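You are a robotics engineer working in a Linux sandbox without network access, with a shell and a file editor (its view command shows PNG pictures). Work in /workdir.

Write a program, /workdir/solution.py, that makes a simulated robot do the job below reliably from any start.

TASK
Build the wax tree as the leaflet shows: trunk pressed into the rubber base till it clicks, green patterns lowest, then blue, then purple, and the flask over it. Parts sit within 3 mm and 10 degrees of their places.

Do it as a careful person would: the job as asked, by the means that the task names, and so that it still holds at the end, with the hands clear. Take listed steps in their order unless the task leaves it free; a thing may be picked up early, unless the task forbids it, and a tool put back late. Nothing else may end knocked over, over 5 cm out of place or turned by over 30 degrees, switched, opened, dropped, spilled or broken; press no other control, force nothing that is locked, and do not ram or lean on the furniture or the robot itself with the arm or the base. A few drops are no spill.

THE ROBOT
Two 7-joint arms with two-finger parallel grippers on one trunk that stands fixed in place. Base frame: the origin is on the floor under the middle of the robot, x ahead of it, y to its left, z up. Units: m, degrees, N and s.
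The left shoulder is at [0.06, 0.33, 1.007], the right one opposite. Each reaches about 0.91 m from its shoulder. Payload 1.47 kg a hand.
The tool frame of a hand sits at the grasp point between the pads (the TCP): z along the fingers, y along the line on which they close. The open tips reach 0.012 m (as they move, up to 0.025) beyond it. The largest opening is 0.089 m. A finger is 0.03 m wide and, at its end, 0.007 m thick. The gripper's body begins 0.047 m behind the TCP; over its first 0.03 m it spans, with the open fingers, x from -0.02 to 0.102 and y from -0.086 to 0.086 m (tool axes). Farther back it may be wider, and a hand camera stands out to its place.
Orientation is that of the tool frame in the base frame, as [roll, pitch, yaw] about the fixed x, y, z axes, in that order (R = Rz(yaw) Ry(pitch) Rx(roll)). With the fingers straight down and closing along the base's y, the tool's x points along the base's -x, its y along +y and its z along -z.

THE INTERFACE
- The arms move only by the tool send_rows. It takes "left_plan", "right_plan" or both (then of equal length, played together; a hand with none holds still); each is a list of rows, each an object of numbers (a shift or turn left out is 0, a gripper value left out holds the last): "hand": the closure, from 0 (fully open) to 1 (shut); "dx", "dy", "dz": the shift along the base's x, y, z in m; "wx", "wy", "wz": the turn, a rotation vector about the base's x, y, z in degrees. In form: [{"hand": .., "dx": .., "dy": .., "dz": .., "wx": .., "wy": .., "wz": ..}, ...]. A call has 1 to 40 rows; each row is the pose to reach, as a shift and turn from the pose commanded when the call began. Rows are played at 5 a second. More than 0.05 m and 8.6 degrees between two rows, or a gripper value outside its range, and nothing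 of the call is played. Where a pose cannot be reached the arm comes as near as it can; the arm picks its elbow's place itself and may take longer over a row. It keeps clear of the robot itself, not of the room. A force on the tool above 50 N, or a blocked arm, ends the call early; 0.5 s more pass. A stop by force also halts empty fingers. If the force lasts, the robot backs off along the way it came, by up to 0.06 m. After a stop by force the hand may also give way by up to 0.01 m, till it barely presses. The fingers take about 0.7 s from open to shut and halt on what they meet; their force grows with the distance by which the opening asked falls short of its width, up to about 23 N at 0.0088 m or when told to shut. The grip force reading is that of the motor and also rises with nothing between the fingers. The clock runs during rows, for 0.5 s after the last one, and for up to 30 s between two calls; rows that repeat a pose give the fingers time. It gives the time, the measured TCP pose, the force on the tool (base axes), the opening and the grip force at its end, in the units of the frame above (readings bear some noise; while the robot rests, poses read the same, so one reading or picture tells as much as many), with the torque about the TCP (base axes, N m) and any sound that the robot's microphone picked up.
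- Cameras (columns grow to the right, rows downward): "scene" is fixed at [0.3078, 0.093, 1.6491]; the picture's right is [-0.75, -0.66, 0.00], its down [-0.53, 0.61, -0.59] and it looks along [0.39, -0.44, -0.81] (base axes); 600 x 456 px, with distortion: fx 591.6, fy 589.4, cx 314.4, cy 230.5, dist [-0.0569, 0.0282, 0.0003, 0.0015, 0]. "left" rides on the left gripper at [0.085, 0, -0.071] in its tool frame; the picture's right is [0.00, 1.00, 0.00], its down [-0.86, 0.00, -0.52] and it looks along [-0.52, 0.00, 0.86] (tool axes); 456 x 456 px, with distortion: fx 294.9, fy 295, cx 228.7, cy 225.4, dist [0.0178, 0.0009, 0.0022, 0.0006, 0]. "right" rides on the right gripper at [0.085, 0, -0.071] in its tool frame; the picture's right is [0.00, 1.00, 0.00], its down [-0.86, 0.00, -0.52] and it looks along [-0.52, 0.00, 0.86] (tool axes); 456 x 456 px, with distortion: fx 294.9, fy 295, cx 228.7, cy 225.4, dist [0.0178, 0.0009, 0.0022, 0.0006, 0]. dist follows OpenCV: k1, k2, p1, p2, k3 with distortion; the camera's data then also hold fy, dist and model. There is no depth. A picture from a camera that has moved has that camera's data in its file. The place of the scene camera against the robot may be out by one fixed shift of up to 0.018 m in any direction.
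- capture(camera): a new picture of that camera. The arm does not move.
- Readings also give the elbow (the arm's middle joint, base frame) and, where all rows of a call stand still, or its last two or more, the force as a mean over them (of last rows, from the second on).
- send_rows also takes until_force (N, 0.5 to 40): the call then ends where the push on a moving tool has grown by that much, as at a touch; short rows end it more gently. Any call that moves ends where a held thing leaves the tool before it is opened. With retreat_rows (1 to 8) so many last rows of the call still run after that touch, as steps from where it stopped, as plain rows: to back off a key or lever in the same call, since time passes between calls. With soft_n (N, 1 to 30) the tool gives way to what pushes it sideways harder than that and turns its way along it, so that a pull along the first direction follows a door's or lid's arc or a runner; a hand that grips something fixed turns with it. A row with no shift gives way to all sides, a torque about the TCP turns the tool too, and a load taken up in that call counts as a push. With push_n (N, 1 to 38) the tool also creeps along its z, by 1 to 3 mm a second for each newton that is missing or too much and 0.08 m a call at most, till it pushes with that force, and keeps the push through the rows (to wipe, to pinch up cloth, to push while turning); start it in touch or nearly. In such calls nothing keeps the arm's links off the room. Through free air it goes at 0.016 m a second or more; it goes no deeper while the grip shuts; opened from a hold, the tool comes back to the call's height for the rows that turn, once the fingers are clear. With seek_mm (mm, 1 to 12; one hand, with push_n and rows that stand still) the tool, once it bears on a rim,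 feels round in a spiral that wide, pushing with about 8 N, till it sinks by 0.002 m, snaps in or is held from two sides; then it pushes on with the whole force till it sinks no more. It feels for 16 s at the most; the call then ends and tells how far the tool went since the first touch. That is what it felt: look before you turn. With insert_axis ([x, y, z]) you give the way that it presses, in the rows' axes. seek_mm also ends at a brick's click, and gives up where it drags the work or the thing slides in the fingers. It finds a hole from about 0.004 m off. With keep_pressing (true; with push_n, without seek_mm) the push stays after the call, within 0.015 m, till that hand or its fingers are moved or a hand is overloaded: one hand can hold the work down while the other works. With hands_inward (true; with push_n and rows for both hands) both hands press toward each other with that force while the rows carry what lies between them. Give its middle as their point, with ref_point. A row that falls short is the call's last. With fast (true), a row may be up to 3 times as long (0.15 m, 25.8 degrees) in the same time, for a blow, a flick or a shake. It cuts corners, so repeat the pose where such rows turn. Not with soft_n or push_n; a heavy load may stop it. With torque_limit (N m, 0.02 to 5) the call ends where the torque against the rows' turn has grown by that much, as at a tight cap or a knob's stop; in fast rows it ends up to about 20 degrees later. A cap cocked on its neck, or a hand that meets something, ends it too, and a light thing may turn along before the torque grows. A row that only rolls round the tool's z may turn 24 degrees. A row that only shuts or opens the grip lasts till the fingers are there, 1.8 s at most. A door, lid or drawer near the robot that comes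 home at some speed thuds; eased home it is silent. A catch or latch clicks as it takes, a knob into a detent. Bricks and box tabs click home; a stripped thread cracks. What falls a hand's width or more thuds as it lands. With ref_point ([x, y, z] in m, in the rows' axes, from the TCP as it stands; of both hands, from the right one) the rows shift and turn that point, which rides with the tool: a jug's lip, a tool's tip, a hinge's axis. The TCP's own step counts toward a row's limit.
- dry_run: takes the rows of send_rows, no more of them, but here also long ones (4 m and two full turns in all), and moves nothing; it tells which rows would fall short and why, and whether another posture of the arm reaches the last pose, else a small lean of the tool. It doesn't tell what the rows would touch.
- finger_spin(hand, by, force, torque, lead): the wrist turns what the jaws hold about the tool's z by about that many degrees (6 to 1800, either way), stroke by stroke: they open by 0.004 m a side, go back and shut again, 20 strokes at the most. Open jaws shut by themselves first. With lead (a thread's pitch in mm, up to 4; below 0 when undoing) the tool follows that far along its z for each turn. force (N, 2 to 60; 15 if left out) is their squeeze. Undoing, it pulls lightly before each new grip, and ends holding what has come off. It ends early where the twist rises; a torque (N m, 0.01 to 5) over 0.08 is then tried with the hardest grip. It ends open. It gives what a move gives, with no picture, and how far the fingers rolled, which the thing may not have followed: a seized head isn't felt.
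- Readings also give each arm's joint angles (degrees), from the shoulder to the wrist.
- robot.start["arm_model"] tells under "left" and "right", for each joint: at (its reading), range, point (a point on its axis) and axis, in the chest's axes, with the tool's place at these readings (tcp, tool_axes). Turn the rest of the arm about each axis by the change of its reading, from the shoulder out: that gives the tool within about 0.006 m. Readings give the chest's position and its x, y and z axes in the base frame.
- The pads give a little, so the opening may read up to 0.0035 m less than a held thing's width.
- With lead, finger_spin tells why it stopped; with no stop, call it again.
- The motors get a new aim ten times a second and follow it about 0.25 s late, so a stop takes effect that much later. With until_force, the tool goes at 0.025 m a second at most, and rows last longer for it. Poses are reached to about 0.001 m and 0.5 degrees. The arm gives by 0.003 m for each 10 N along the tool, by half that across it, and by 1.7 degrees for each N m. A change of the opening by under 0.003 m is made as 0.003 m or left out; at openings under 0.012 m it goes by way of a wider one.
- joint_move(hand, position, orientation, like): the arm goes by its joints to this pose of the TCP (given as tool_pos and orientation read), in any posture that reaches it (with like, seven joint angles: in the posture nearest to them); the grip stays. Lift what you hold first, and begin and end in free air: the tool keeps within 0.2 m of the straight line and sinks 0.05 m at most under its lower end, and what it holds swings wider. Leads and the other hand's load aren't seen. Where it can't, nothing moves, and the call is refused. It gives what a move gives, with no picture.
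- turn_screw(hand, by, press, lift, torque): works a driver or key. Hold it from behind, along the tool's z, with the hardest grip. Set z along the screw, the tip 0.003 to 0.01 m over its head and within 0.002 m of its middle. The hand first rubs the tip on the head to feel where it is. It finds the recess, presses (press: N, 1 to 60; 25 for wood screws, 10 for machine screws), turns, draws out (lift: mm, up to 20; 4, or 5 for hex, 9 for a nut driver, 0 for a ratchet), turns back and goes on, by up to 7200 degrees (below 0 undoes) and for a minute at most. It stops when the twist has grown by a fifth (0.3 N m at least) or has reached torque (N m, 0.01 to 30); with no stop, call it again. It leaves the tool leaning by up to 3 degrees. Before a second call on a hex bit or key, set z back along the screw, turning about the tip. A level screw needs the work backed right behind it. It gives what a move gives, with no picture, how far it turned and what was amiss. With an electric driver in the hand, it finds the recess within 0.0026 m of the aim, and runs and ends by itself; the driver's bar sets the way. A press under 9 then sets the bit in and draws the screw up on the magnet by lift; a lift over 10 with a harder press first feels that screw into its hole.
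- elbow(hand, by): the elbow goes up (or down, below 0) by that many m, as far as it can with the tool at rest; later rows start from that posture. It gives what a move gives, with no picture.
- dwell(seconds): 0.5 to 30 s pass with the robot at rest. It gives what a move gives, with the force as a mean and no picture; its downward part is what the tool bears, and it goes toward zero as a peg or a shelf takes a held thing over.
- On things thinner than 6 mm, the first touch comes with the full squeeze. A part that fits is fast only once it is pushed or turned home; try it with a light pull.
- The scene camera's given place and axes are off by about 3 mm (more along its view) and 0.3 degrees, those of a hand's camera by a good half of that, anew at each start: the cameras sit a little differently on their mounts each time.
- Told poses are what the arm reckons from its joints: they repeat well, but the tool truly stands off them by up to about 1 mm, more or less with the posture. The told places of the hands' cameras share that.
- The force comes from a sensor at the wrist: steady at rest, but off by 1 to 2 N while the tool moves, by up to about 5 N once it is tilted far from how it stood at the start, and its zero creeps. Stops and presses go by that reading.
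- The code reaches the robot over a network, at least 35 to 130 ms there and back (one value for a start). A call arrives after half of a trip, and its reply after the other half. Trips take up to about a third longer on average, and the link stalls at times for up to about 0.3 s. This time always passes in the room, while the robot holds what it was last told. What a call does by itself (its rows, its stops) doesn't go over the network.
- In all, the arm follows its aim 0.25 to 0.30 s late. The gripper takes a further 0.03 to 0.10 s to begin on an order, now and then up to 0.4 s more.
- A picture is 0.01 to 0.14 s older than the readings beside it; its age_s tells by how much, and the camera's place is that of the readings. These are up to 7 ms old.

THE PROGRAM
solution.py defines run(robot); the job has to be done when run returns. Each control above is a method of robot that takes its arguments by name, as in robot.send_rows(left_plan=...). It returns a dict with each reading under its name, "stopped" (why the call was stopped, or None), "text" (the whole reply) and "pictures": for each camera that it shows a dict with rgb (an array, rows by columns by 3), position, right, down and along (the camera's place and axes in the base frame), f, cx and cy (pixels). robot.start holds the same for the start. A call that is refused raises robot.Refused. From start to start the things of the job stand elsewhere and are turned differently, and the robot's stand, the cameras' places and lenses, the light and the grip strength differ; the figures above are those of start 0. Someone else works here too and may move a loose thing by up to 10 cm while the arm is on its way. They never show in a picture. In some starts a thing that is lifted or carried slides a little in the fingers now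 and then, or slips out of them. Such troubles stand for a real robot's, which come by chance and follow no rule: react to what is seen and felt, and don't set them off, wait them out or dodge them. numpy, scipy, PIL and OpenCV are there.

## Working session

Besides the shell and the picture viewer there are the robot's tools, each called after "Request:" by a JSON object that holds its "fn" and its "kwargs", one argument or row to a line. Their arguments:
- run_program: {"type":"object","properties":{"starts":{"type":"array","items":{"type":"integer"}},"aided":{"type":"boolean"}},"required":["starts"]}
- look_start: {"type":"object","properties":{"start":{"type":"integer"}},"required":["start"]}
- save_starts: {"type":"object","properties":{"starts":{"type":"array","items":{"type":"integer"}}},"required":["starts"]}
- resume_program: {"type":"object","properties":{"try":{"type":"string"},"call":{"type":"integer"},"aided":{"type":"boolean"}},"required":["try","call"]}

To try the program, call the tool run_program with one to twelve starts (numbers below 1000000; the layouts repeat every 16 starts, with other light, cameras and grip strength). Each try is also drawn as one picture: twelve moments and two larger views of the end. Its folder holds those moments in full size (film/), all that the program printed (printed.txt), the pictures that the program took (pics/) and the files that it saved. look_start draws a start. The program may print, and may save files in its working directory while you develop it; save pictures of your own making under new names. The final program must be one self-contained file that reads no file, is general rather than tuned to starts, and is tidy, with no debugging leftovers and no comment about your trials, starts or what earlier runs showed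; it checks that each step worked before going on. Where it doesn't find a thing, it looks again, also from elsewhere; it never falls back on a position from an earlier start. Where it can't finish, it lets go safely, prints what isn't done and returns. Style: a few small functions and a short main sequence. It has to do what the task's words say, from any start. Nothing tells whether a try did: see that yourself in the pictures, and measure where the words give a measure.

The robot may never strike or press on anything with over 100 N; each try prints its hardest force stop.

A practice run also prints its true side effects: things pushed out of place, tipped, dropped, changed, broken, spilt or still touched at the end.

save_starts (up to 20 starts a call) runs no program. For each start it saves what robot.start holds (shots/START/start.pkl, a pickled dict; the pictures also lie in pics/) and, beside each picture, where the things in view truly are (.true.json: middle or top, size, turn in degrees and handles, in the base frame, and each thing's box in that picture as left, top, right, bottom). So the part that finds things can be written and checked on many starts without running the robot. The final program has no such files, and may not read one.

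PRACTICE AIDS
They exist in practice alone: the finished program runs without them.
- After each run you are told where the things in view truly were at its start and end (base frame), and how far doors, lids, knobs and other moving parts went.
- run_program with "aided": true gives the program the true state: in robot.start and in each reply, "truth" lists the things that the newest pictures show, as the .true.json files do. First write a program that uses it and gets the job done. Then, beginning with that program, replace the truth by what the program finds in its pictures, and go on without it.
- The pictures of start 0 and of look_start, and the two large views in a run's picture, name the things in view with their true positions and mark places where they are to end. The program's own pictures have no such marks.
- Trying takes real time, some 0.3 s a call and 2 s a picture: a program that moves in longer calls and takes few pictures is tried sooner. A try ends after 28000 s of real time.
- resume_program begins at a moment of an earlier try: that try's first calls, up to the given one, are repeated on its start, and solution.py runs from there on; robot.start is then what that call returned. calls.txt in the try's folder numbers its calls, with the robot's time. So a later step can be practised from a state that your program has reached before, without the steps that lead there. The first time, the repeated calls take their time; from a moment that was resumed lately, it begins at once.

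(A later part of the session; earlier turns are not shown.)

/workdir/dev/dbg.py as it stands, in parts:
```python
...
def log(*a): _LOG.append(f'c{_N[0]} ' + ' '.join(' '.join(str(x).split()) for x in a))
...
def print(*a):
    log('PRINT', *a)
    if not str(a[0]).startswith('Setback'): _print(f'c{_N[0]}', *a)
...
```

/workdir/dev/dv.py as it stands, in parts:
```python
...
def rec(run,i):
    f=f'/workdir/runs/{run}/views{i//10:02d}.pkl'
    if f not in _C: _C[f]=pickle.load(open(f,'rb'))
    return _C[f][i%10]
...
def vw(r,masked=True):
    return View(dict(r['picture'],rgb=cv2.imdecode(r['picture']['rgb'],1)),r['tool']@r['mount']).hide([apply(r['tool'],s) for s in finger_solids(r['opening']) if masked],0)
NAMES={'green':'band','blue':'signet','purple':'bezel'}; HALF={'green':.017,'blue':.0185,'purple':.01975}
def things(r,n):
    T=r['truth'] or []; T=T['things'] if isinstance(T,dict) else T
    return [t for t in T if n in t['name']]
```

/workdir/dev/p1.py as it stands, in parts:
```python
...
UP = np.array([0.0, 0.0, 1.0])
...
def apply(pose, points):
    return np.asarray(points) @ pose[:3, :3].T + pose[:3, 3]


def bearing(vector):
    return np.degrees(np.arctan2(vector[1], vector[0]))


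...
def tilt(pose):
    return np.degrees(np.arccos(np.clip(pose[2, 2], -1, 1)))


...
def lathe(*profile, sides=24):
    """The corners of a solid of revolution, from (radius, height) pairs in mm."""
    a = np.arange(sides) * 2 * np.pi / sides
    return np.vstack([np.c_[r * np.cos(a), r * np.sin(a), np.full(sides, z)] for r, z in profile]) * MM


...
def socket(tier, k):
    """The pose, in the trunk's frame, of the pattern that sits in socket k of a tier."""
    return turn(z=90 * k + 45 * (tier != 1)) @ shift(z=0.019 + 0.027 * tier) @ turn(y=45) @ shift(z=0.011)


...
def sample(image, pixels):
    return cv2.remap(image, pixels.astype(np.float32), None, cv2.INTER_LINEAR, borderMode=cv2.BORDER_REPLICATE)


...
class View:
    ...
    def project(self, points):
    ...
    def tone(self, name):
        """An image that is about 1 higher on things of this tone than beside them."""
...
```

View /workdir/start0/pics/000_scene.png

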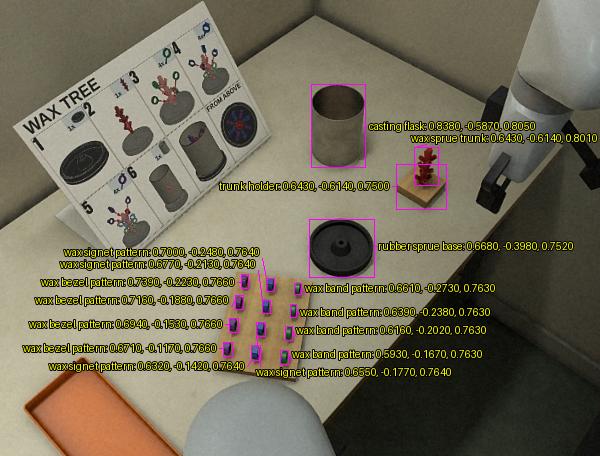

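```bash
cd /workdir; p(){ awk -v a=$2 -v b=$3 '{n=substr($1,2)+0; if(n>=a&&n<=b)print}' runs/$1/log.txt | sed -E 's/ \[[-0-9 ]+\]$//' | cut -c1-190; }; echo 36; p 018_start36 358 371; echo 46; p 018_start46 304 318; cat dev/c12.py
```

```text
36
c358 mv move [ 686.7 -245.1 924.9] yaw -7 lean -10   off [ 0. -0.8 0.8] f [0.4 0.4 0.8] w 0.0097 28.1
c359 mv move [ 699.9 -316.4 924.9] yaw -94 lean 35   off [ 0.4 -0.1 -0. ] f [0.7 1. 1.1] w 0.0097 28.0
c359 mv fly [ 699.9 -316.4 924.9] yaw -94 lean 35   off [ 0.4 -0.1 -0. ] f [0.7 1. 1.1] w 0.0097 28.0
c360 fit track v62 red+black q 0.71 at [ 696.1 -376. 752.5] yaw -138.7 head -146 tilt 0.1 ax 0.00 d [-0.5 -0.2 0.6 0. 0.1 0.2]
c361 mv lower [ 699.7 -316.1 886.8] yaw -94 lean 35 6  off [0.3 0.1 0.4] f [0.6 0.8 0.9] w 0.0097 27.5
c362 fit held_pose v63 purple q 0.87 at [ 697.8 -347.5 855.6] yaw 86.1 head 87 tilt 45.3 ax 0.00 d [-0.6 0. 0.2 -0.3 0.3 -0.1]
c362 fit held_pose v63 purple q 0.60 at [ 697.9 -345.9 853.1] yaw 86.5 head 86 tilt 39.2 ax 0.00 d [-3. 0. 0.3 -0.2 6.2 0.2]
c362 fit held_pose v63 purple q 0.63 at [ 697.6 -350.5 859.4] yaw 86.3 head 85 tilt 54.3 ax 0.01 d [-0.1 0.1 -0.4 0.6 -2.7 0. ]
c362 fit track v63 red+black q 0.71 at [ 696.3 -375.8 752.5] yaw -138.5 head -132 tilt 0.3 ax 0.00 d [-0.3 -0.1 -0. -0. 0.3 0.2]
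c363 mv insert [ 699.7 -319.5 882.9] yaw -94 lean 34   off [ 0.5 -0.3 0.3] f [0.6 0.5 0.8] w 0.0097 28.2
c364 mv insert [ 699.3 -326.5 875.8] yaw -94 lean 34 3  off [ 0.2 -1. -0. ] f [0.8 0.7 1. ] w 0.0097 28.4
c365 mv insert [ 698.5 -340.6 861.6] yaw -94 lean 34 2 HALT off [0.6 4. 4.2] f [0.8 1.8 0.8] w 0.0097 28.3
c365 PUSH purple base nudge [0. 0.] felt [ 0.1 -0.2 0.8] farther 0.000 hand [-0.6 0. 0.2 -0.3 0.3 -0.1]
c367 mv let_go [ 700. -316.8 894.6] yaw -94 lean 34   off [ 0.6 -0.2 0.5] f [1. 0.5 0.7] w 0.0181 0.2
c368 mv rise [ 700. -316.8 925. ] yaw -94 lean 34   off [ 0.6 -0. 1. ] f [0.8 0.6 1. ] w 0.0181 0.0
c369 mv fly [ 666.3 -375.8 925. ] yaw 0 lean 25   off [ 0.4 0.5 -0.1] f [-1. -0.3 0.3] w 0.0181 0.0
c371 fit track v64 red+black q 0.82 at [ 696.2 -375.6 752.3] yaw -139.3 head -126 tilt 0.1 ax 0.00 d [-0. -0.2 -0.2 -0. 0.1 -0.8]
46
c304 mv take [ 753.4 -143.4 790.8] yaw -124 lean -20 4  off [ 0. -0.5 0. ] f [0.2 0. 0.8] w 0.0248 0.2
c306 mv take [ 753.4 -143.4 820.8] yaw -124 lean -20   off [ 0. -0.3 0.1] f [0.2 0.1 0.8] w 0.0095 28.1
c307 mv rise [ 753.4 -143.4 925.1] yaw -124 lean -20   off [-0.1 -0.2 -0.2] f [0.1 0. 1. ] w 0.0095 28.6
c308 mv move [ 700.7 -299.3 925.1] yaw -32 lean -20   off [ 8.7 32.8 -0.7] f [ 0.2 -0.2 0.9] w 0.0095 28.0
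c309 mv move [ 648. -455.3 925.1] yaw 60 lean 25   off [-0.4 -0.4 -0.1] f [0.2 0.1 0.8] w 0.0095 28.0
c309 mv fly [ 648. -455.3 925.1] yaw 60 lean 25   off [-0.4 -0.4 -0.1] f [0.2 0.1 0.8] w 0.0095 28.0
c310 fit track v56 red+black q 0.84 at [ 676.3 -405.3 752.2] yaw -164.6 head -97 tilt 0.1 ax 0.00 d [ 0.4 -0.1 0. -0.1 0. 0. ]
c311 mv lower [ 647.9 -455.2 889.2] yaw 60 lean 25 6  off [-0.2 0.2 -0.1] f [0. 0.2 0.8] w 0.0095 28.2
c312 fit held_pose v57 purple q 0.77 at [ 661.9 -429.8 854.6] yaw -119.8 head -120 tilt 44.7 ax 0.00 d [-0.6 -0.1 -0. -0. -0.7 0.1]
c312 fit held_pose v57 purple q 0.73 at [ 661.6 -430.3 852.8] yaw -119.8 head -119 tilt 33.6 ax 0.00 d [-4.5 -0.2 -0.1 -0.1 0.2 0. ]
c312 fit held_pose v57 purple q 0.61 at [ 662. -429.5 855.2] yaw -119.9 head -119 tilt 55.1 ax 0.00 d [ 4.2 -0.2 0.1 -0.3 -2.3 -0. ]
c312 fit track v57 red+black q 0.81 at [ 676.5 -405.5 752.5] yaw -164.6 head -91 tilt 0.1 ax 0.00 d [-0.2 0.3 0.3 -0.1 0. 0.1]
c313 mv insert [ 649.7 -453.3 885.2] yaw 60 lean 26   off [ 0.1 -1. -0.1] f [0. 0.1 0.9] w 0.0095 28.4
c314 mv insert [ 653.2 -447.1 878.2] yaw 60 lean 26 3  off [ 0.4 -0.1 -0.1] f [0.2 0.1 0.8] w 0.0095 28.3
c315 mv insert [ 660.2 -434.8 864.1] yaw 60 lean 26 2 HALT off [-4.1 -8.1 8.2] f [-0.2 0. 0.5] w 0.0095 27.9
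c315 PUSH purple base nudge [0. 0.] felt [0.5 0.6 7.2] farther 0.000 hand [-0.6 -0.1 -0. -0. -0.7 0.1]
c316 mv insert [ 648. -456.4 888.8] yaw 60 lean 26   off [ 0.1 -0.7 0.4] f [ 0. -0.1 0.8] w 0.0095 27.8
c317 fit held_pose v58 purple q 0.76 at [ 662.4 -431.7 854.9] yaw -119.8 head -119 tilt 44.1 ax 0.01 d [-0.6 -0.2 -0. -0.4 -1.7 -0. ]
c317 fit held_pose v58 purple q 0.75 at [ 662.1 -432.2 853.2] yaw -119.8 head -119 tilt 34.2 ax 0.01 d [-4.5 -0.2 -0. -0.4 0.4 0. ]
c317 fit held_pose v58 purple q 0.65 at [ 662.6 -431.4 855.6] yaw -119.8 head -120 tilt 52.5 ax 0.00 d [ 4.1 -0.2 0. -0. -5.3 0. ]
c317 fit track v58 red+black q 0.82 at [ 676.5 -405.9 752.3] yaw -164.4 head -35 tilt 0.1 ax 0.00 d [ 0.1 0.3 -0.2 -0.1 -0. 0.2]
c318 mv insert [ 649.3 -454.3 881. ] yaw 60 lean 27   off [-0.2 -0.1 0.2] f [ 0.1 -0.1 1. ] w 0.0095 28.4
from dv import *
def errs(r):
    tr=things(r,'sprue trunk')
    if not tr: return {}
    tr=tr[0]; T=shift(*tr['centre'][:2],tr['foot_top_z'][0])@turn(z=tr['yaw']); o={}
    for tier,c in enumerate(TIERS):
        for t in things(r,NAMES[c]):
            if norm(np.subtract(t['centre'],tr['centre'])[:2])>.04: continue
            best=min(((norm(apply(T@turn(z=a)@socket(tier,k),UP*HALF[c])-t['centre']),a,k) for k in range(4) for a in(0,45)))
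            S=T@turn(z=best[1])@socket(tier,best[2])
            o[tier,best[2]]=(round(best[0]*1000,1),int(round(wrap(t['yaw']-bearing(S[:,0]),180))),t['tilt'])
    return o
if __name__=='__main__':
  for run in sorted(glob.glob('/workdir/runs/'+sys.argv[1]+'_start*')):
    run=run.split('/')[-1]; R=recs(run); o=errs(R[-1]); print(run[4:],' '.join('%g/%d/%d'%o[k] for k in sorted(o)))
  sys.exit(); H={}
  for r in R:
    for k,v in errs(r).items():
        if v[0]<4: H.setdefault(k,[]).append('%d/%d'%v[1:])
  for k in sorted(H): print(k,' '.join(H[k][:24:2]))
```

```bash
cd /workdir/dev; cat dv.py c16.py show.py; grep -n "def push" -A12 p2_v3.py | head -30; grep -n "0.0005\|0.001, until\|0.0007" p2_v3.py
```

```text
import pickle,json,glob,sys
sys.path.insert(0,'/workdir/dev')
from p1 import *
np.set_printoptions(precision=2,suppress=True,linewidth=170)
def tool_of(r,side='right'):
    T=shift(*r[side+'_tool_pos']); T[:3,:3]=Rotation.from_euler('xyz',r[side+'_orientation'],degrees=True).as_matrix(); return T
MOUNT=shift(.085,0,-.071); _a=np.radians(31.1); MOUNT[:3,:3]=np.c_[[0,1,0],[-np.cos(_a),0,-np.sin(_a)],[-np.sin(_a),0,np.cos(_a)]]
def mk(p,w=.089,fix=np.eye(4)):
    tool=camera_pose(p)@inv(MOUNT); return View(p,tool@fix@MOUNT,tool,w)
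def ld(f,w=.089,fix=np.eye(4)):
    return mk(pickle.load(open('/workdir/runs/'+f+'.pkl','rb'))['pictures']['right'],w,fix)
def draw(v,items,sc=3,crop=None,size=None):
    a=cv2.resize((255*(np.clip(v.rgb[:,:,::-1],0,255)/255)**.7).astype(np.uint8),None,fx=sc,fy=sc,interpolation=cv2.INTER_CUBIC); al=[]
    for model,pose in items:
        for sh in model:
            P,N,E,s=v.edges(sh,pose,2); px=v.project(apply(pose,P)); al.append(px)
            for p,e,k in zip(px,E,s):
                cv2.circle(a,tuple(((p+.5)*sc-.5).round().astype(int).tolist()),1,(0,255,255) if k>.5 and norm(p-e)<1 else (255,255,0),-1)
    if size:
        al=np.vstack(al); c=np.clip((al.min(0)+al.max(0))/2 if len(al) else np.array([228,228]),size/2,456-size/2).astype(int); crop=(c[0]-size//2,c[1]-size//2,c[0]+size//2,c[1]+size//2)
    if crop: a=a[crop[1]*sc:crop[3]*sc,crop[0]*sc:crop[2]*sc]
    return a
def grid(ims,cols,out='/workdir/v/m.png'):
    H=max(a.shape[0] for a in ims); W=max(a.shape[1] for a in ims)
    ims=[cv2.copyMakeBorder(a,0,H-a.shape[0],0,W-a.shape[1],0) for a in ims]
    while len(ims)%cols: ims.append(ims[0]*0)
    cv2.imwrite(out,np.vstack([np.hstack(ims[i:i+cols]) for i in range(0,len(ims),cols)]))
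def six(T): return np.r_[place(T)*1000,turn_of(T)]
LAY={int(k):v for k,v in json.load(open('/workdir/dev/layouts.json')).items()}
def tru(s,n): return [shift(*t['centre'][:2],t['foot_top_z'][0])@turn(z=t['yaw']) for t in LAY[s%16] if n in t['name']]
_C={}
def rec(run,i):
    f=f'/workdir/runs/{run}/views{i//10:02d}.pkl'
    if f not in _C: _C[f]=pickle.load(open(f,'rb'))
    return _C[f][i%10]
def recs(run):
    return [r for f in sorted(glob.glob(f'/workdir/runs/{run}/views*.pkl')) for r in pickle.load(open(f,'rb'))]
def vw(r,masked=True):
    return View(dict(r['picture'],rgb=cv2.imdecode(r['picture']['rgb'],1)),r['tool']@r['mount']).hide([apply(r['tool'],s) for s in finger_solids(r['opening']) if masked],0)
NAMES={'green':'band','blue':'signet','purple':'bezel'}; HALF={'green':.017,'blue':.0185,'purple':.01975}
def things(r,n):
    T=r['truth'] or []; T=T['things'] if isinstance(T,dict) else T
    return [t for t in T if n in t['name']]
from dv import *
import re
def arr(s): return np.array(s.split(),float)
def bp(run):
    L=open(f'/workdir/runs/{run}/log.txt').read().split('\n'); n=0
    for i,l in enumerate(L):
        if 'CHOOSE' in l: n=0
        m=re.search(r'fit aim v(\d+)',l)
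        if m: vid=int(m[1])
        m=re.search(r'PUSH (green|blue|purple) hole nudge \[(.*?)\] felt \[(.*?)\] farther (\S+)',l)
        if m: yield vid,m[1],n,arr(m[3]),float(m[4]); n+=1
if __name__=='__main__':
  for run in sorted(glob.glob('/workdir/runs/'+sys.argv[1]+'_start*')):
    run=run.split('/')[-1]
    for vid,c,n,felt,far in bp(run):
        if n==0:
            r=rec(run,vid); F=r['fits']; top=max(f[3] for f in F[:-1]); P,q=next(f[2:] for f in F[:-1] if f[3]>top-.08); H=F[-1][2]
            mid=apply(P,UP*HALF[c]); t=min(things(r,NAMES[c]),key=lambda t:norm(t['centre']-mid)); B=things(r,'pattern block')
            R=turn(z=bearing(r['tool'][:,0]))[:3,:3]; eh=None
            if B:
                B=B[0]; hs=apply(shift(*B['centre'][:2],.746)@turn(z=B['yaw']),[(x,y,0) for x in (-.063,-.021,.021,.063) for y in (-.046,0,.046)]); eh=(hs[norm(hs-place(H),axis=1).argmin()]-place(H))@R*1000
            print(f'\n{run[4:]} v{vid} {c} w{r["opening"]*1000:.1f} lean {np.degrees(np.arcsin(r["tool"][2,0])):.0f} q{q:.2f} mid',((t['centre']-mid)@R*1000).round(1),f'tilt {t["tilt"]}/{tilt(P):.0f} hole',None if eh is None else eh.round(1)[:2],'h',end=' ')
        print(felt[2],end=' ')
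# show.py run cols scale size ids... ; id may be N, N:cx,cy, or -N... 'r' suffix = raw
from dv import *
run,cols,sc,size=sys.argv[1],int(sys.argv[2]),int(sys.argv[3]),int(sys.argv[4]); ims=[]
for a in sys.argv[5:]:
    if '_' in a: run=a; continue
    raw='r' in a; a=a.replace('r',''); c=(228,228) if size>300 else (228,222)
    if ':' in a: a,c=a.split(':'); c=list(map(int,c.split(',')))
    r=rec(run,int(a)); v=vw(r,False); items=[] if raw else [([Shape(*m) for m in M],T) for M,g,T,q in r['fits']]
    im=draw(v,items,sc,(c[0]-size//2,c[1]-size//2,c[0]+size//2,c[1]+size//2)).copy(); cv2.putText(im,run[4:]+' v'+a,(5,18),0,.6,(0,0,255),2); ims.append(im)
grid(ims,cols)
318:                   or arm.move(tool_for(-0.005, nudge), 0.0005, until_force=joint.force))
322:        farther += np.clip(joint.depth - 0.0005 - height, -0.003, 0.003) / (sight @ pose[:3, 2])
346:    arm.move(shift(z=-0.011) @ tool, 0.0005, until_force=1.5)
```

```bash
cd /workdir; cat > dev/lg <<'E'
#!/bin/sh
awk -v a=$2 -v b=$3 '{n=substr($1,2)+0; if(n>=a&&n<=b)print}' /workdir/runs/$1/log.txt | sed -E 's/ \[[-0-9 ]+\]$//' | cut -c1-${4:-170}
E
chmod +x dev/lg; dev/lg 020_start40 254 284; echo; dev/lg 020_start39 96 112
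```

```text
c254 fit find v42 blue q 0.95 at [ 685.1 -179.2 746. ] yaw 67.2 head 0 tilt 0.0 ax 0.00 d [-0.9 -1.2 0. 0. 0. 67.2]
c254 CHOOSE take_pattern yaw 67 lean -10 open 60 reach 45 room 118.6 misses 0 [ 67. -10.]
c254 PRINT RIG slide 0.2 7.7 -4
c255 mv fly [ 685.2 -179. 925. ] yaw 67 lean -6   off [-0.1 -0.2 -0.1] f [-0.3 0. 0.6] w 0.0888 0.1
c257 mv lower [ 685.2 -179. 829. ] yaw 67 lean -6 6  off [-0.4 -0.3 -0.3] f [ 0. -0.1 0.7] w 0.0248 0.1
c258 fit track v43 blue q 0.94 at [ 683.8 -179.7 746. ] yaw 68.6 head 58 tilt 0.9 ax 0.00 d [-1. 1.1 0. 0.1 0.8 1.4]
c259 mv take [ 684. -179.2 823. ] yaw 69 lean -6   off [-0.1 0.1 -0.1] f [-0.1 0.2 0.5] w 0.0248 0.1
c260 mv take [ 684. -179.2 799. ] yaw 69 lean -6 4  off [-0.5 0.4 0.4] f [-0.5 -0.2 0.7] w 0.0248 0.0
c262 mv take [ 684. -179.2 829. ] yaw 69 lean -6   off [-0.2 -0.3 0.1] f [-0.1 -0.2 0.5] w 0.0104 27.6
c263 mv rise [ 684. -179.2 925.7] yaw 69 lean -6   off [-0.2 0.1 0.5] f [-0.1 -0.1 0.5] w 0.0104 27.8
c264 mv fly [ 650.9 -428.7 925.7] yaw 15 lean 35   off [-0.5 -0.3 0.4] f [-0.1 0.1 0.3] w 0.0104 27.7
c265 fit track v44 red+black q 0.81 at [ 709.9 -413.5 752. ] yaw 105.0 head 68 tilt 0.4 ax 0.00 d [ 0. -0. 0.1 0.2 0.3 0.3]
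c266 mv lower [ 651.5 -428.6 860.1] yaw 15 lean 35 6  off [-0.2 -0. 0.1] f [0. 0. 0.4] w 0.0104 27.8
c267 fit aim v45 blue q 0.94 at [ 685.1 -420.1 821. ] yaw -164.7 head -166 tilt 40.1 ax 0.01 d [ 2.1 0.5 -6.7 0.8 -4.8 0. ]
c267 fit track v45 red+black q 0.79 at [ 709.9 -413.2 751.9] yaw 105.3 head 66 tilt 0.3 ax 0.00 d [ 0.3 -0.1 -0. 0.2 0.2 0.2]
c268 mv feel_tip [ 659.5 -426.6 851.7] yaw 16 lean 40 2.5  off [-0.6 -0.6 0.1] f [0. 0. 0.3] w 0.0104 27.4
c269 mv feel_tip [ 660.3 -426.8 831.7] yaw 16 lean 40 1.5 HALT off [-0.8 -0.1 16.9] f [-0.1 -0.1 0.9] w 0.0104 28.6
c269 FEEL -5.9 True
c270 mv insert [ 645.9 -430.3 864.7] yaw 16 lean 40   off [ 0.1 0.1 -0.1] f [0.1 0. 0.5] w 0.0104 28.1
c270 PRINT slid
c271 mv rise [ 645.9 -430.3 933.1] yaw 16 lean 40   off [ 0. 0.8 -0.5] f [0.4 0. 0.6] w 0.0104 28.1
c272 mv fly [ 683.9 -179.6 933.1] yaw 69 lean -5   off [-0.5 -1.2 -0. ] f [-0.6 0. 0.2] w 0.0104 28.1
c273 mv lower [ 683.9 -179.6 829.1] yaw 69 lean -5 6  off [ 0.3 0.5 -0.1] f [-0.1 -0.3 0.4] w 0.0104 27.5
c274 fit aim v46 blue q 0.40 at [ 683.7 -179.2 775.3] yaw -111.5 head 37 tilt 0.0 ax 0.00 d [ 0.4 -0.2 -0.6 0.1 -0. 0.1]
c274 fit track v46 black q 1.00 at [ 684.4 -178.7 746. ] yaw -111.4 head 0 tilt 0.0 ax 0.00 d [-1. 0.1 0. 0. 0. -0. ]
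c275 mv insert [ 684.8 -178.5 824.7] yaw 69 lean -5   off [ 0.3 -0.3 -0.3] f [-0.4 0.1 0.5] w 0.0104 27.7
c276 mv insert [ 684.8 -178.5 813.7] yaw 69 lean -5 3.2  off [0.4 0. 0.3] f [-0.1 -0.1 0.7] w 0.0104 27.4
c277 mv push [ 684.8 -178.5 794.7] yaw 69 lean -5 2.2 HALT off [ 0.6 -0.3 14.6] f [ 0. -0.1 1.2] w 0.0104 28.1
c277 PUSH blue hole nudge [0. 0.] felt [0. 0.6 9.6] farther 0 hand [ 0.4 -0.2 -0.6 0.1 -0. 0.1]
c278 mv push [ 684.8 -178.5 794.7] yaw 69 lean -5 3.08 HALT off [ 0.6 -0.3 14.6] f [0. 0. 1.3] w 0.0104 27.8
c278 PUSH blue hole nudge [0. 0.] felt [0. 0.6 9.6] farther 0 hand [ 0.4 -0.2 -0.6 0.1 -0. 0.1]
c279 mv push [ 684.8 -178.5 794.7] yaw 69 lean -5 4.4 HALT off [ 0.6 -0.3 14.6] f [-0.2 -0.3 0.9] w 0.0104 28.5
c279 PUSH blue hole nudge [0. 0.] felt [0. 0.6 9.6] farther 0 hand [ 0.4 -0.2 -0.6 0.1 -0. 0.1]
c280 mv insert [ 684.8 -178.5 829.7] yaw 69 lean -5   off [-0.3 0.1 0.1] f [-0.3 0. 0.4] w 0.0104 28.0
c281 fit aim v47 blue q 0.41 at [ 684. -178.9 775.6] yaw -111.8 head 155 tilt 0.2 ax 0.00 d [ 0.3 0.1 -0.5 0.2 0. -0.3]
c281 fit track v47 black q 1.00 at [ 684.3 -178.6 746. ] yaw -111.4 head 0 tilt 0.0 ax 0.00 d [-0.1 -0.1 0. 0. 0. -0. ]
c282 mv insert [ 685.1 -178.2 825.2] yaw 69 lean -5   off [0.1 0.2 0.1] f [-0.2 -0.1 0.3] w 0.0104 28.1
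c283 mv insert [ 685.1 -178.2 814.2] yaw 69 lean -5 3.2  off [ 0.1 -0.1 -0.3] f [-0.3 0. 0.8] w 0.0104 28.0
c284 mv push [ 685.1 -178.2 795.2] yaw 69 lean -5 2.2 HALT off [ 0.2 -0. 14.1] f [-0.1 0.1 0.7] w 0.0104 28.4
c284 PUSH blue hole nudge [0. 0.] felt [-0.1 0.3 9.1] farther 0 hand [ 0.7 -0.2 -1.1 0.3 -0. -0.2]

c96 mv fly [ 663.7 -346. 925. ] yaw -75 lean 35   off [ 0.4 0.4 -0.1] f [-0.3 -0.1 0. ] w 0.0079 28.0
c97 fit track v16 red+black q 0.84 at [ 679. -405. 751.5] yaw 59.9 head -67 tilt 0.2 ax 0.00 d [-0.8 -0.1 0.6 0.2 -0.1 -0.2]
c98 mv lower [ 663.7 -347. 832.2] yaw -75 lean 35 6  off [-0.1 0.3 -0.5] f [-0.1 -0.1 0.4] w 0.0079 27.9
c99 fit aim v17 green q 0.67 at [ 669.4 -372.3 792.1] yaw 105.1 head 103 tilt 37.0 ax 0.02 d [ 8.4 1. -1.5 1. -7.7 0. ]
c99 fit track v17 red+black q 0.77 at [ 678.7 -404.7 752.2] yaw 60.3 head -40 tilt 0.1 ax 0.00 d [ 0.1 0.4 0.6 0.1 -0. 0.4]
c100 mv feel_tip [ 667.2 -360.9 823.5] yaw -75 lean 43 2.5  off [ 0.3 -0.2 0.2] f [-0.1 0. 0.2] w 0.0079 28.1
c101 mv feel_tip [ 666.8 -360.6 803.5] yaw -75 lean 43 1.5 HALT off [ 0.6 -0.1 19.7] f [-0.1 0.4 0.2] w 0.0079 28.0
c101 FEEL -8.7 True
c102 mv insert [ 663.4 -347.3 839.3] yaw -75 lean 43   off [0.4 0.1 0.3] f [-0.2 -0.1 0.2] w 0.0079 28.2
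c102 PRINT slid
c103 mv rise [ 663.4 -347.3 929.5] yaw -75 lean 43   off [ 0.2 -0.1 0.5] f [-0.1 -0.4 0.1] w 0.0079 28.4
c104 mv fly [ 595.7 -122.7 929.5] yaw 69 lean -2   off [ 0. -0.2 0.3] f [-0.2 -0.3 -0.1] w 0.0079 27.6
c105 mv lower [ 595.7 -122.7 825.1] yaw 69 lean -2 6  off [-0.1 -0. -0. ] f [-0.1 -0.3 0. ] w 0.0079 27.9
c106 fit aim v18 green q 0.16 at [ 592.4 -128.4 776.2] yaw -111.9 head -37 tilt 0.5 ax 0.01 d [ 0.5 -1.2 0.3 -0.5 -0. -0.5]
c106 PRINT Setback: the green pattern sits badly in the fingers
c107 mv rise [ 595.7 -122.7 935.3] yaw 69 lean -2   off [ 0.4 -0.2 0.4] f [-0.1 -0.1 -0.1] w 0.0079 27.8
c108 mv fly [ 595.7 -122.7 935.3] yaw 69 lean -2   off [ 0.3 -0.2 -0.1] f [-0.3 -0.2 -0.1] w 0.0079 27.7
c109 mv set_down [ 595.7 -122.7 811.3] yaw 69 lean -2 6  off [ 0.4 -0. 0. ] f [-0.2 -0.2 0. ] w 0.0079 28.2
c110 mv push [ 595.7 -122.7 792.3] yaw 69 lean -2 3 HALT off [ 0.2 0.2 11.3] f [ 0. -0.2 0.4] w 0.0079 28.3
c111 mv push [ 595.7 -122.7 792.3] yaw 69 lean -2 4.199999999999999 HALT off [ 0.2 0.2 11.3] f [ 0. -0.4 0.4] w 0.0079 28.5
c112 mv push [ 595.7 -122.7 792.3] yaw 69 lean -2 6 HALT off [ 0.2 0.2 11.3] f [ 0. -0.2 0.3] w 0.0079 28.0
```

```bash
cd /workdir/dev; cat > c23.py <<'E'
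# real slides: true centre of the held ring in the tool frame against the reckoned one
from dv import *
import re
for run in sorted(sum((glob.glob('/workdir/runs/'+a+'_start*') for a in sys.argv[1:]),[])):
    run=run.split('/')[-1]
    try: L=open(f'/workdir/runs/{run}/log.txt').read().split('\n')
    except: continue
    rig=False; fresh=False; out=[]
    for l in L:
        if 'CHOOSE take_pattern' in l or 'CHOOSE pick' in l: rig=False; fresh=True
        elif 'CHOOSE' in l: fresh=False
        if 'RIG slide' in l: rig=True
        if 'slipped' in l: out.append('SLIP'+l.split()[0])
        m=re.search(r'fit (aim|held_pose) v(\d+) (green|blue|purple)',l)
        if m and fresh and not rig:
            fresh=False; r=rec(run,int(m[2])); c=m[3]; G=r['fits'][0][1]; mid=apply(G,UP*HALF[c]); T=things(r,NAMES[c])
            if not T: continue
            t=min(T,key=lambda t:norm(t['centre']-mid)); d=(t['centre']-mid)@r['tool'][:3,:3]*1000
            f=(apply(r['fits'][0][2],UP*HALF[c])-mid)@r['tool'][:3,:3]*1000
            if norm(d)>3.2 or abs(t['tilt']-tilt(G))>3.5: out.append(f'\n   v{m[2]} {c} true {d.round(1)} dtilt {t["tilt"]-tilt(G):.0f} fit {f.round(1)} q{r["fits"][0][3]:.2f}')
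    if out: print(run,*out)
E
python c23.py 008 010 011 012 015 016 017 018 019 020
```

```text
011_start0 SLIPc372
011_start10 SLIPc184
012_start3 SLIPc161
015_start0 
   v18 green true [  4.9  -0.1 -12. ] dtilt -0 fit [-4.  -0.2  0.6] q0.64 SLIPc272 SLIPc583
015_start1 SLIPc225 SLIPc480 
   v134 green true [ 0.7 -0.2 -1.2] dtilt 6 fit [ 1.2 -0.  -0.3] q0.83 SLIPc1335
015_start2 SLIPc109
015_start5 
   v25 green true [  5.8  -0.2 -10.8] dtilt 0 fit [-3.9  0.2 -0.3] q0.59 SLIPc254 SLIPc508 SLIPc798 SLIPc934
016_start1 SLIPc321 
   v136 purple true [ 3.2 -1.3 -0.3] dtilt -1 fit [ 2.4  0.1 -0.6] q0.89
016_start3 SLIPc234
017_start0 SLIPc94 
   v222 purple true [ 2.8 -0.3 -2.3] dtilt 4 fit [ 0.5  0.  -0.3] q0.77
017_start7 
   v11 green true [-1.4  1.1  0.5] dtilt -5 fit [-0.6 -0.4  0.2] q0.94 SLIPc1374
018_start36 
   v11 green true [-0.1  0.1  0.5] dtilt -4 fit [-0.6 -0.4  0.1] q0.68 
   v28 green true [-0.9  0.   0.1] dtilt -5 fit [-0.9  0.   0.2] q0.76
018_start43 
   v79 purple true [-0.2  0.3 -9.2] dtilt -4 fit [-8.1  0.   1.3] q0.69
019_start36 
   v49 green true [ 0.4  0.3 -0.8] dtilt -4 fit [-2.1  0.5  2.7] q0.83 
   v58 green true [-1.2  0.   0.3] dtilt -4 fit [-5.6 -0.3  6.2] q0.73 
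   v143 blue true [-0.4  0.9 -0.6] dtilt -6 fit [-0.5  0.6 -0.9] q0.76 SLIPc704 
   v240 purple true [ 3.5  0.1 -0.4] dtilt -2 fit [ 5.3 -0.1 -3.4] q0.96
019_start38 SLIPc723
019_start46 
   v80 blue true [-0.1 -0.3 -0.3] dtilt -5 fit [-0.2 -0.3 -0.7] q0.84
020_start36 
   v34 green true [-9.6 -0.2  0.3] dtilt -18 fit [-3.4 -0.   6.4] q0.16 
   v104 purple true [0.8 0.2 0.6] dtilt -4 fit [ 1.1 -0.1 -1.5] q0.85 
   v114 purple true [ 1.1 -0.7 -3.3] dtilt -2 fit [ 1.9 -0.1 -4.7] q0.93
020_start37 
   v80 blue true [  9.2   1.3 -12.2] dtilt -1 fit [  9.4   0.5 -12.1] q0.98 
   v94 blue true [ 1.7 -0.6  0.1] dtilt 5 fit [ 1.5 -0.8 -0.2] q0.92
020_start38 
   v30 green true [ 0.2 -0.1  0.1] dtilt 5 fit [ 1.3  0.2 -0.3] q0.89 
   v106 purple true [ 1.3 -0.5 -1.7] dtilt 5 fit [ 1.   0.1 -2.5] q0.95
020_start43 SLIPc129
```

```bash
cd /workdir/dev; ./lg 020_start36 146 170 150; echo; ./lg 020_start36 634 653 150
```

```text
c147 mv lower [ 583. -153.5 821.2] yaw 77 lean -10 6  off [-0.3 0.2 0.4] f [0.6 0.4 0.3] w 0.0249 0.0
c148 fit track v25 green q 0.99 at [ 583.2 -155.9 746. ] yaw 78.2 head -70 tilt 0.2 ax 0.00 d [-1.6 -0.8 0. 0.1 -0.2 1.6]
c149 mv take [ 583.4 -155.4 815.2] yaw 78 lean -10   off [-0.1 -0.3 0.3] f [0.9 0.3 0.5] w 0.0249 0.0
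c150 mv take [ 583.4 -155.4 791.2] yaw 78 lean -10 4  off [-0.2 -0.4 0.2] f [0.4 0.3 0.4] w 0.0249 0.0
c152 mv take [ 583.4 -155.4 821.2] yaw 78 lean -10   off [ 0. -0. 0.3] f [0.5 0.5 0. ] w 0.008 27.8
c153 mv rise [ 583.4 -155.4 925.4] yaw 78 lean -10   off [0.3 0.2 0.4] f [ 0.5 0.5 -0.2] w 0.008 27.8
c154 mv move [ 629.5 -236.3 925.4] yaw 2 lean -10   off [-0.4 -0.3 0.5] f [0.6 0.6 0.1] w 0.008 28.0
c155 mv move [ 675.6 -317.2 925.4] yaw -75 lean 35   off [ 0. -0. 0.7] f [0.6 0.4 0.1] w 0.008 28.3
c155 mv fly [ 675.6 -317.2 925.4] yaw -75 lean 35   off [ 0. -0. 0.7] f [0.6 0.4 0.1] w 0.008 28.3
c156 fit track v26 red+black q 0.88 at [ 691.8 -376.1 752.6] yaw -120.0 head -83 tilt 0.2 ax 0.00 d [-0.4 0.3 -0. -0.1 0.2 -0.1]
c157 mv lower [ 676. -317.5 833. ] yaw -75 lean 35 6  off [1. 3. 2.4] f [0.1 3.8 4.6] w 0.008 28.2
c158 fit aim v27 green q 0.41 at [ 687.1 -347.2 807. ] yaw 104.7 head 108 tilt 51.1 ax 0.03 d [-4.5 -1.2 1.2 -1.9 6.4 0.1]
c158 fit track v27 red+black q 0.86 at [ 691.8 -376.1 752.6] yaw -120.0 head -104 tilt 0.2 ax 0.00 d [ 0. 0. -0. -0.1 0.2 -0.1]
c159 mv feel_tip [ 680.2 -331.9 831.3] yaw -76 lean 28 2.5 HALT off [-3.2 15.7 4.8] f [0.8 0.6 0.9] w 0.008 27.9
c159 FEEL -14.4 True
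c160 mv insert [ 677.2 -319.4 852.7] yaw -76 lean 28   off [1.8 0.5 3.1] f [0.5 0.3 0.2] w 0.008 28.3
c160 PRINT slid
c161 mv rise [ 679. -318.9 940. ] yaw -76 lean 27   off [-0.1 -0.2 -0.1] f [0.7 0.9 0.1] w 0.008 27.7
c162 mv move [ 632.5 -229.5 940. ] yaw 1 lean 27   off [-0.5 -0.9 0.3] f [-0.4 -0.3 0.2] w 0.008 27.3
c163 mv move [ 585.9 -140.1 940. ] yaw 78 lean -16   off [-0.5 -0.5 -0.3] f [0.4 0.7 0.4] w 0.008 27.4
c163 mv fly [ 585.9 -140.1 940. ] yaw 78 lean -16   off [-0.5 -0.5 -0.3] f [0.4 0.7 0.4] w 0.008 27.4
c164 mv lower [ 585.9 -140.1 833.9] yaw 78 lean -16 6  off [-0.3 -0.6 -0.2] f [0.6 0.7 0.5] w 0.008 28.2
c165 fit aim v28 green q 0.33 at [ 583.9 -156.8 775.7] yaw -101.9 head 152 tilt 1.0 ax 0.02 d [ 0.2 1. -0.2 1. -0. 0.1]
c165 fit track v28 black q 1.00 at [ 583.6 -154.9 746. ] yaw -101.8 head 0 tilt 0.0 ax 0.00 d [-0.7 0.1 0. 0. 0. 0. ]
c166 mv insert [ 586.2 -139.3 829.1] yaw 78 lean -16   off [ 0.1 -0.3 -0.7] f [0.7 0.5 0.5] w 0.008 28.0
c167 mv insert [ 586.2 -139.3 818.1] yaw 78 lean -16 3.2  off [-0.2 -0.5 -0.2] f [0.9 0.6 0.6] w 0.008 27.9
c168 mv push [ 586.2 -139.3 799.1] yaw 78 lean -16 2.2 HALT off [-0.7 -0.6 2.3] f [0.9 0.3 0.9] w 0.008 27.4
c168 PUSH green hole nudge [0. 0.] felt [ 0.7 -0.5 -2.8] farther 0 hand [ 0.2 1. -0.2 1. -0. 0.1]
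c170 mv let_go [ 587.7 -129.6 835. ] yaw 78 lean -16   off [-0. -0.7 -0.2] f [0.3 0.3 0.3] w 0.0156 0.1

c634 mv take [ 681.8 -132.8 791.2] yaw 78 lean -10 4  off [ 0.4 -0.2 -0.2] f [0.4 0.2 0.5] w 0.0249 0.0
c636 mv take [ 681.8 -132.8 821.2] yaw 78 lean -10   off [-0.1 -0.2 0.1] f [0.3 0.3 0.2] w 0.0097 27.6
c637 mv rise [ 681.8 -132.8 925.2] yaw 78 lean -10   off [-0.1 0.4 0.4] f [0.5 0.1 0.6] w 0.0097 27.5
c638 mv fly [ 692.4 -436.3 925.2] yaw 85 lean 35   off [-0.3 0.2 -0. ] f [-0.8 -0.7 -0.3] w 0.0097 27.9
c639 fit track v113 red+black q 0.64 at [ 697.3 -376.6 752.4] yaw -140.0 head 79 tilt 0.1 ax 0.00 d [ 0.4 0.4 -0.1 0.1 -0.1 -0.4]
c640 mv lower [ 692.1 -436.6 886.9] yaw 85 lean 35 6  off [0.1 0.1 0.2] f [-0.8 -0.6 -0.4] w 0.0097 27.5
c641 fit aim v114 purple q 0.93 at [ 694.8 -406.9 859. ] yaw -95.0 head -95 tilt 42.5 ax 0.00 d [-1.8 -0.1 4.3 -0.2 -2.5 0. ]
c641 fit track v114 red+black q 0.61 at [ 697.7 -376.6 752.4] yaw -139.8 head 67 tilt 0.3 ax 0.00 d [-0.2 0.3 0. 0.1 -0.2 0.2]
c642 mv feel_tip [ 694. -422. 880.6] yaw 85 lean 37 2.5  off [ 0.1 -0.1 -0.5] f [-0.7 -0.9 -0.3] w 0.0097 27.8
c643 mv feel_tip [ 694.1 -421.9 860.6] yaw 85 lean 37 1.5 HALT off [-0.3 -0.4 6.3] f [-0.9 -0.6 0.1] w 0.0097 28.0
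c643 FEEL 4.7 True
c644 mv insert [ 693.8 -424.7 871.6] yaw 85 lean 37 2.8  off [-0.4 0.1 0.2] f [-0.6 -0.6 -0.4] w 0.0097 28.2
c645 mv push [ 694.9 -411.4 858.2] yaw 85 lean 37 1.8 HALT off [-0.4 -4.1 4. ] f [-1. -1.9 -0.3] w 0.0097 28.0
c645 PUSH purple base nudge [0. 0.] felt [ 0.1 -0. 0.8] farther 0 hand [-0.8 -0.1 3.1 -0.2 -2.5 0. ]
c647 mv let_go [ 692.8 -436.5 890.1] yaw 85 lean 37   off [-0.4 0.4 0.4] f [-0.9 -0.5 -0.3] w 0.0181 0.1
c648 mv rise [ 692.8 -436.5 925. ] yaw 85 lean 37   off [-0.5 0.4 0.1] f [-0.7 -0.5 -0.4] w 0.0181 0.0
c649 mv fly [ 667.7 -376.6 925. ] yaw 0 lean 25   off [-0.3 0.1 0.8] f [-0.9 -0.3 0.5] w 0.0181 0.1
c651 fit track v115 red+black q 0.73 at [ 697.4 -376.3 752.5] yaw -139.9 head -14 tilt 0.0 ax 0.00 d [-0. -0.4 0.1 -0. -0. -0.1]
c652 mv fly [ 667.4 -276.3 925. ] yaw 0 lean 25   off [-0.3 -0. -0.1] f [-0.6 -0.4 0.3] w 0.0887 0.0
```

```bash
cd /workdir/dev; ./lg 020_start36 131 146 130 | cut -d' ' -f1-16; python show.py 020_start36 3 2 220 22r 26r 27 114 115r 116r:300,222
```

```text
c131 mv push [ 656.8 -386.9 807.2] yaw 18 lean 35 1.8 HALT off [-3.3 -0.4
c131 PUSH green base nudge [0. 0.] felt [-0.5 -0.7 0.1] farther 0 hand [-0.5 0.1
c131 PRINT RIG roll -38
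c133 mv _rig_insert [ 648. -389.6 816.5] yaw 18 lean 35   off [0.1 0.7
c135 mv _rig_insert [ 648. -389.6 816.4] yaw -24 lean 25 3 HALT off [-0.1 -0.6
c137 mv let_go [ 629.4 -395.9 845.5] yaw 18 lean 35   off [-0. -1.
c138 mv rise [ 629.4 -395.9 925. ] yaw 18 lean 35   off [-0.5
c139 mv fly [ 660.5 -376. 925. ] yaw 0 lean 25   off [-0.5
c141 fit track v23 red+black q 0.92 at [ 691.4 -376.2 752.6] yaw -119.9 head 70
c142 mv rise [ 660.5 -376. 1000. ] yaw 0 lean 25   off [-0.4
c144 fit find v24 green q 1.00 at [ 582.8 -154.2 746. ] yaw 76.7 head
c144 CHOOSE take_pattern yaw 77 lean -10 open 60 reach 139 room 104.4 misses 0 [
c145 mv fly [ 583. -153.5 925. ] yaw 77 lean -10   off [0.1
```

View /workdir/v/m.png

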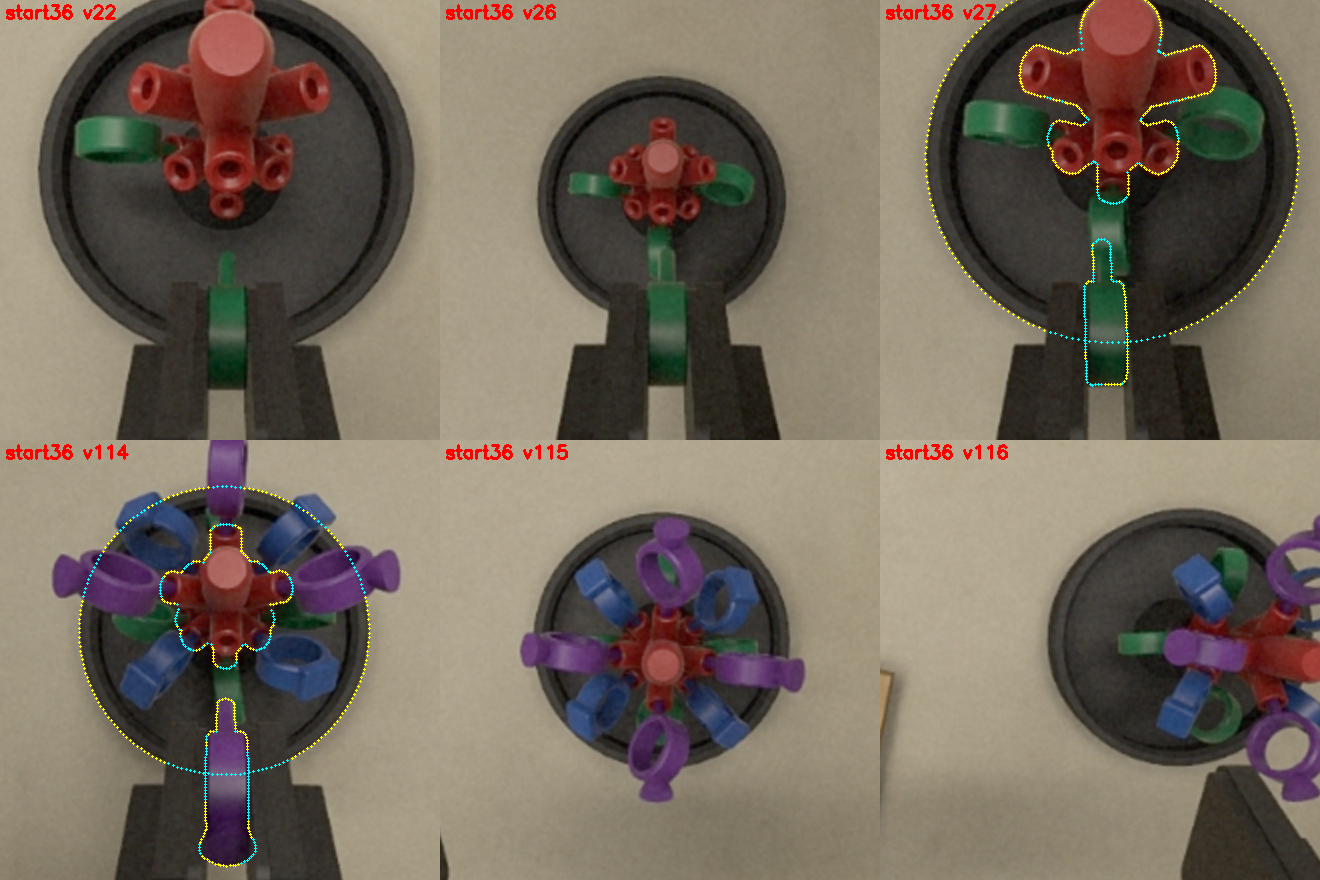

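```bash
cd /workdir/dev; cat > c24.py <<'E'
from dv import *
r=rec('020_start36',23); v=vw(r); P=r['fits'][-1][2]
rings = np.array([apply(P @ socket(0, k), lathe((7, 24), (3, 31))) for k in range(4)])
print(sample(v.tone('green'), v.project(rings)).mean(1), [bearing((P@socket(0,k))[:,2]) for k in range(4)], r['opening'])
for t in things(r,'band'): print(t['centre'],t['yaw'],t['tilt'])
E
python c24.py; python show.py 020_start36 2 3 220 23r 23; ./lg 020_start36 40 131 150 | grep "red+black\|turn_tree\|PUSH" | cut -d' ' -f1-16
```

```text
[0.   0.89 0.19 0.87] [np.float64(-74.81299402680631), np.float64(15.220471686780716), np.float64(105.0173586217937), np.float64(-165.01716250213295)] 0.0887
[0.671, -0.382, 0.791] 161.0 48
[0.712, -0.371, 0.791] 4.0 50
[0.583, -0.155, 0.763] -102.0 0
[0.686, -0.356, 0.791] 115.0 48
c44 fit track v7 red+black q 0.94 at [ 688.2 -374.4 752.5] yaw 33.3 head 45
c58 fit track v10 red+black q 0.89 at [ 687.8 -374.3 752.6] yaw 33.5 head -8
c60 fit track v11 red+black q 0.92 at [ 688.1 -374.5 752.8] yaw 33.2 head -16
c64 PUSH green base nudge [0. 0.] felt [-0.2 0.2 1.3] farther 0 hand [-1.1 -0.
c70 fit track v12 red+black q 0.95 at [ 688.8 -374.9 752.6] yaw 33.7 head -46
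c74 fit track v13 red+black q 0.90 at [ 689. -375.5 752.1] yaw 33.5 head 109
c80 mv turn_tree [ 688.9 -375.3 875.9] yaw -72 lean 0   off [ 0.3
c81 mv turn_tree [ 688.9 -375.3 867.9] yaw -72 lean 0 3 HALT off [1.3 0.2
c99 fit track v16 red+black q 0.89 at [ 690.2 -374.8 752.4] yaw -117.6 head -70
c101 fit track v17 red+black q 0.91 at [ 690.4 -374.8 752.7] yaw -117.4 head -90
c105 PUSH green base nudge [0. 0.] felt [-0.3 -0.3 0.6] farther 0 hand [-1.2 -0.1
c111 fit track v18 red+black q 0.94 at [ 690.4 -375.6 752.3] yaw -117.4 head -58
c125 fit track v21 red+black q 0.90 at [ 690.5 -376. 752.7] yaw -117.5 head 20
c127 fit track v22 red+black q 0.90 at [ 690.5 -376. 752.4] yaw -117.4 head 18
c131 PUSH green base nudge [0. 0.] felt [-0.5 -0.7 0.1] farther 0 hand [-0.5 0.1
```

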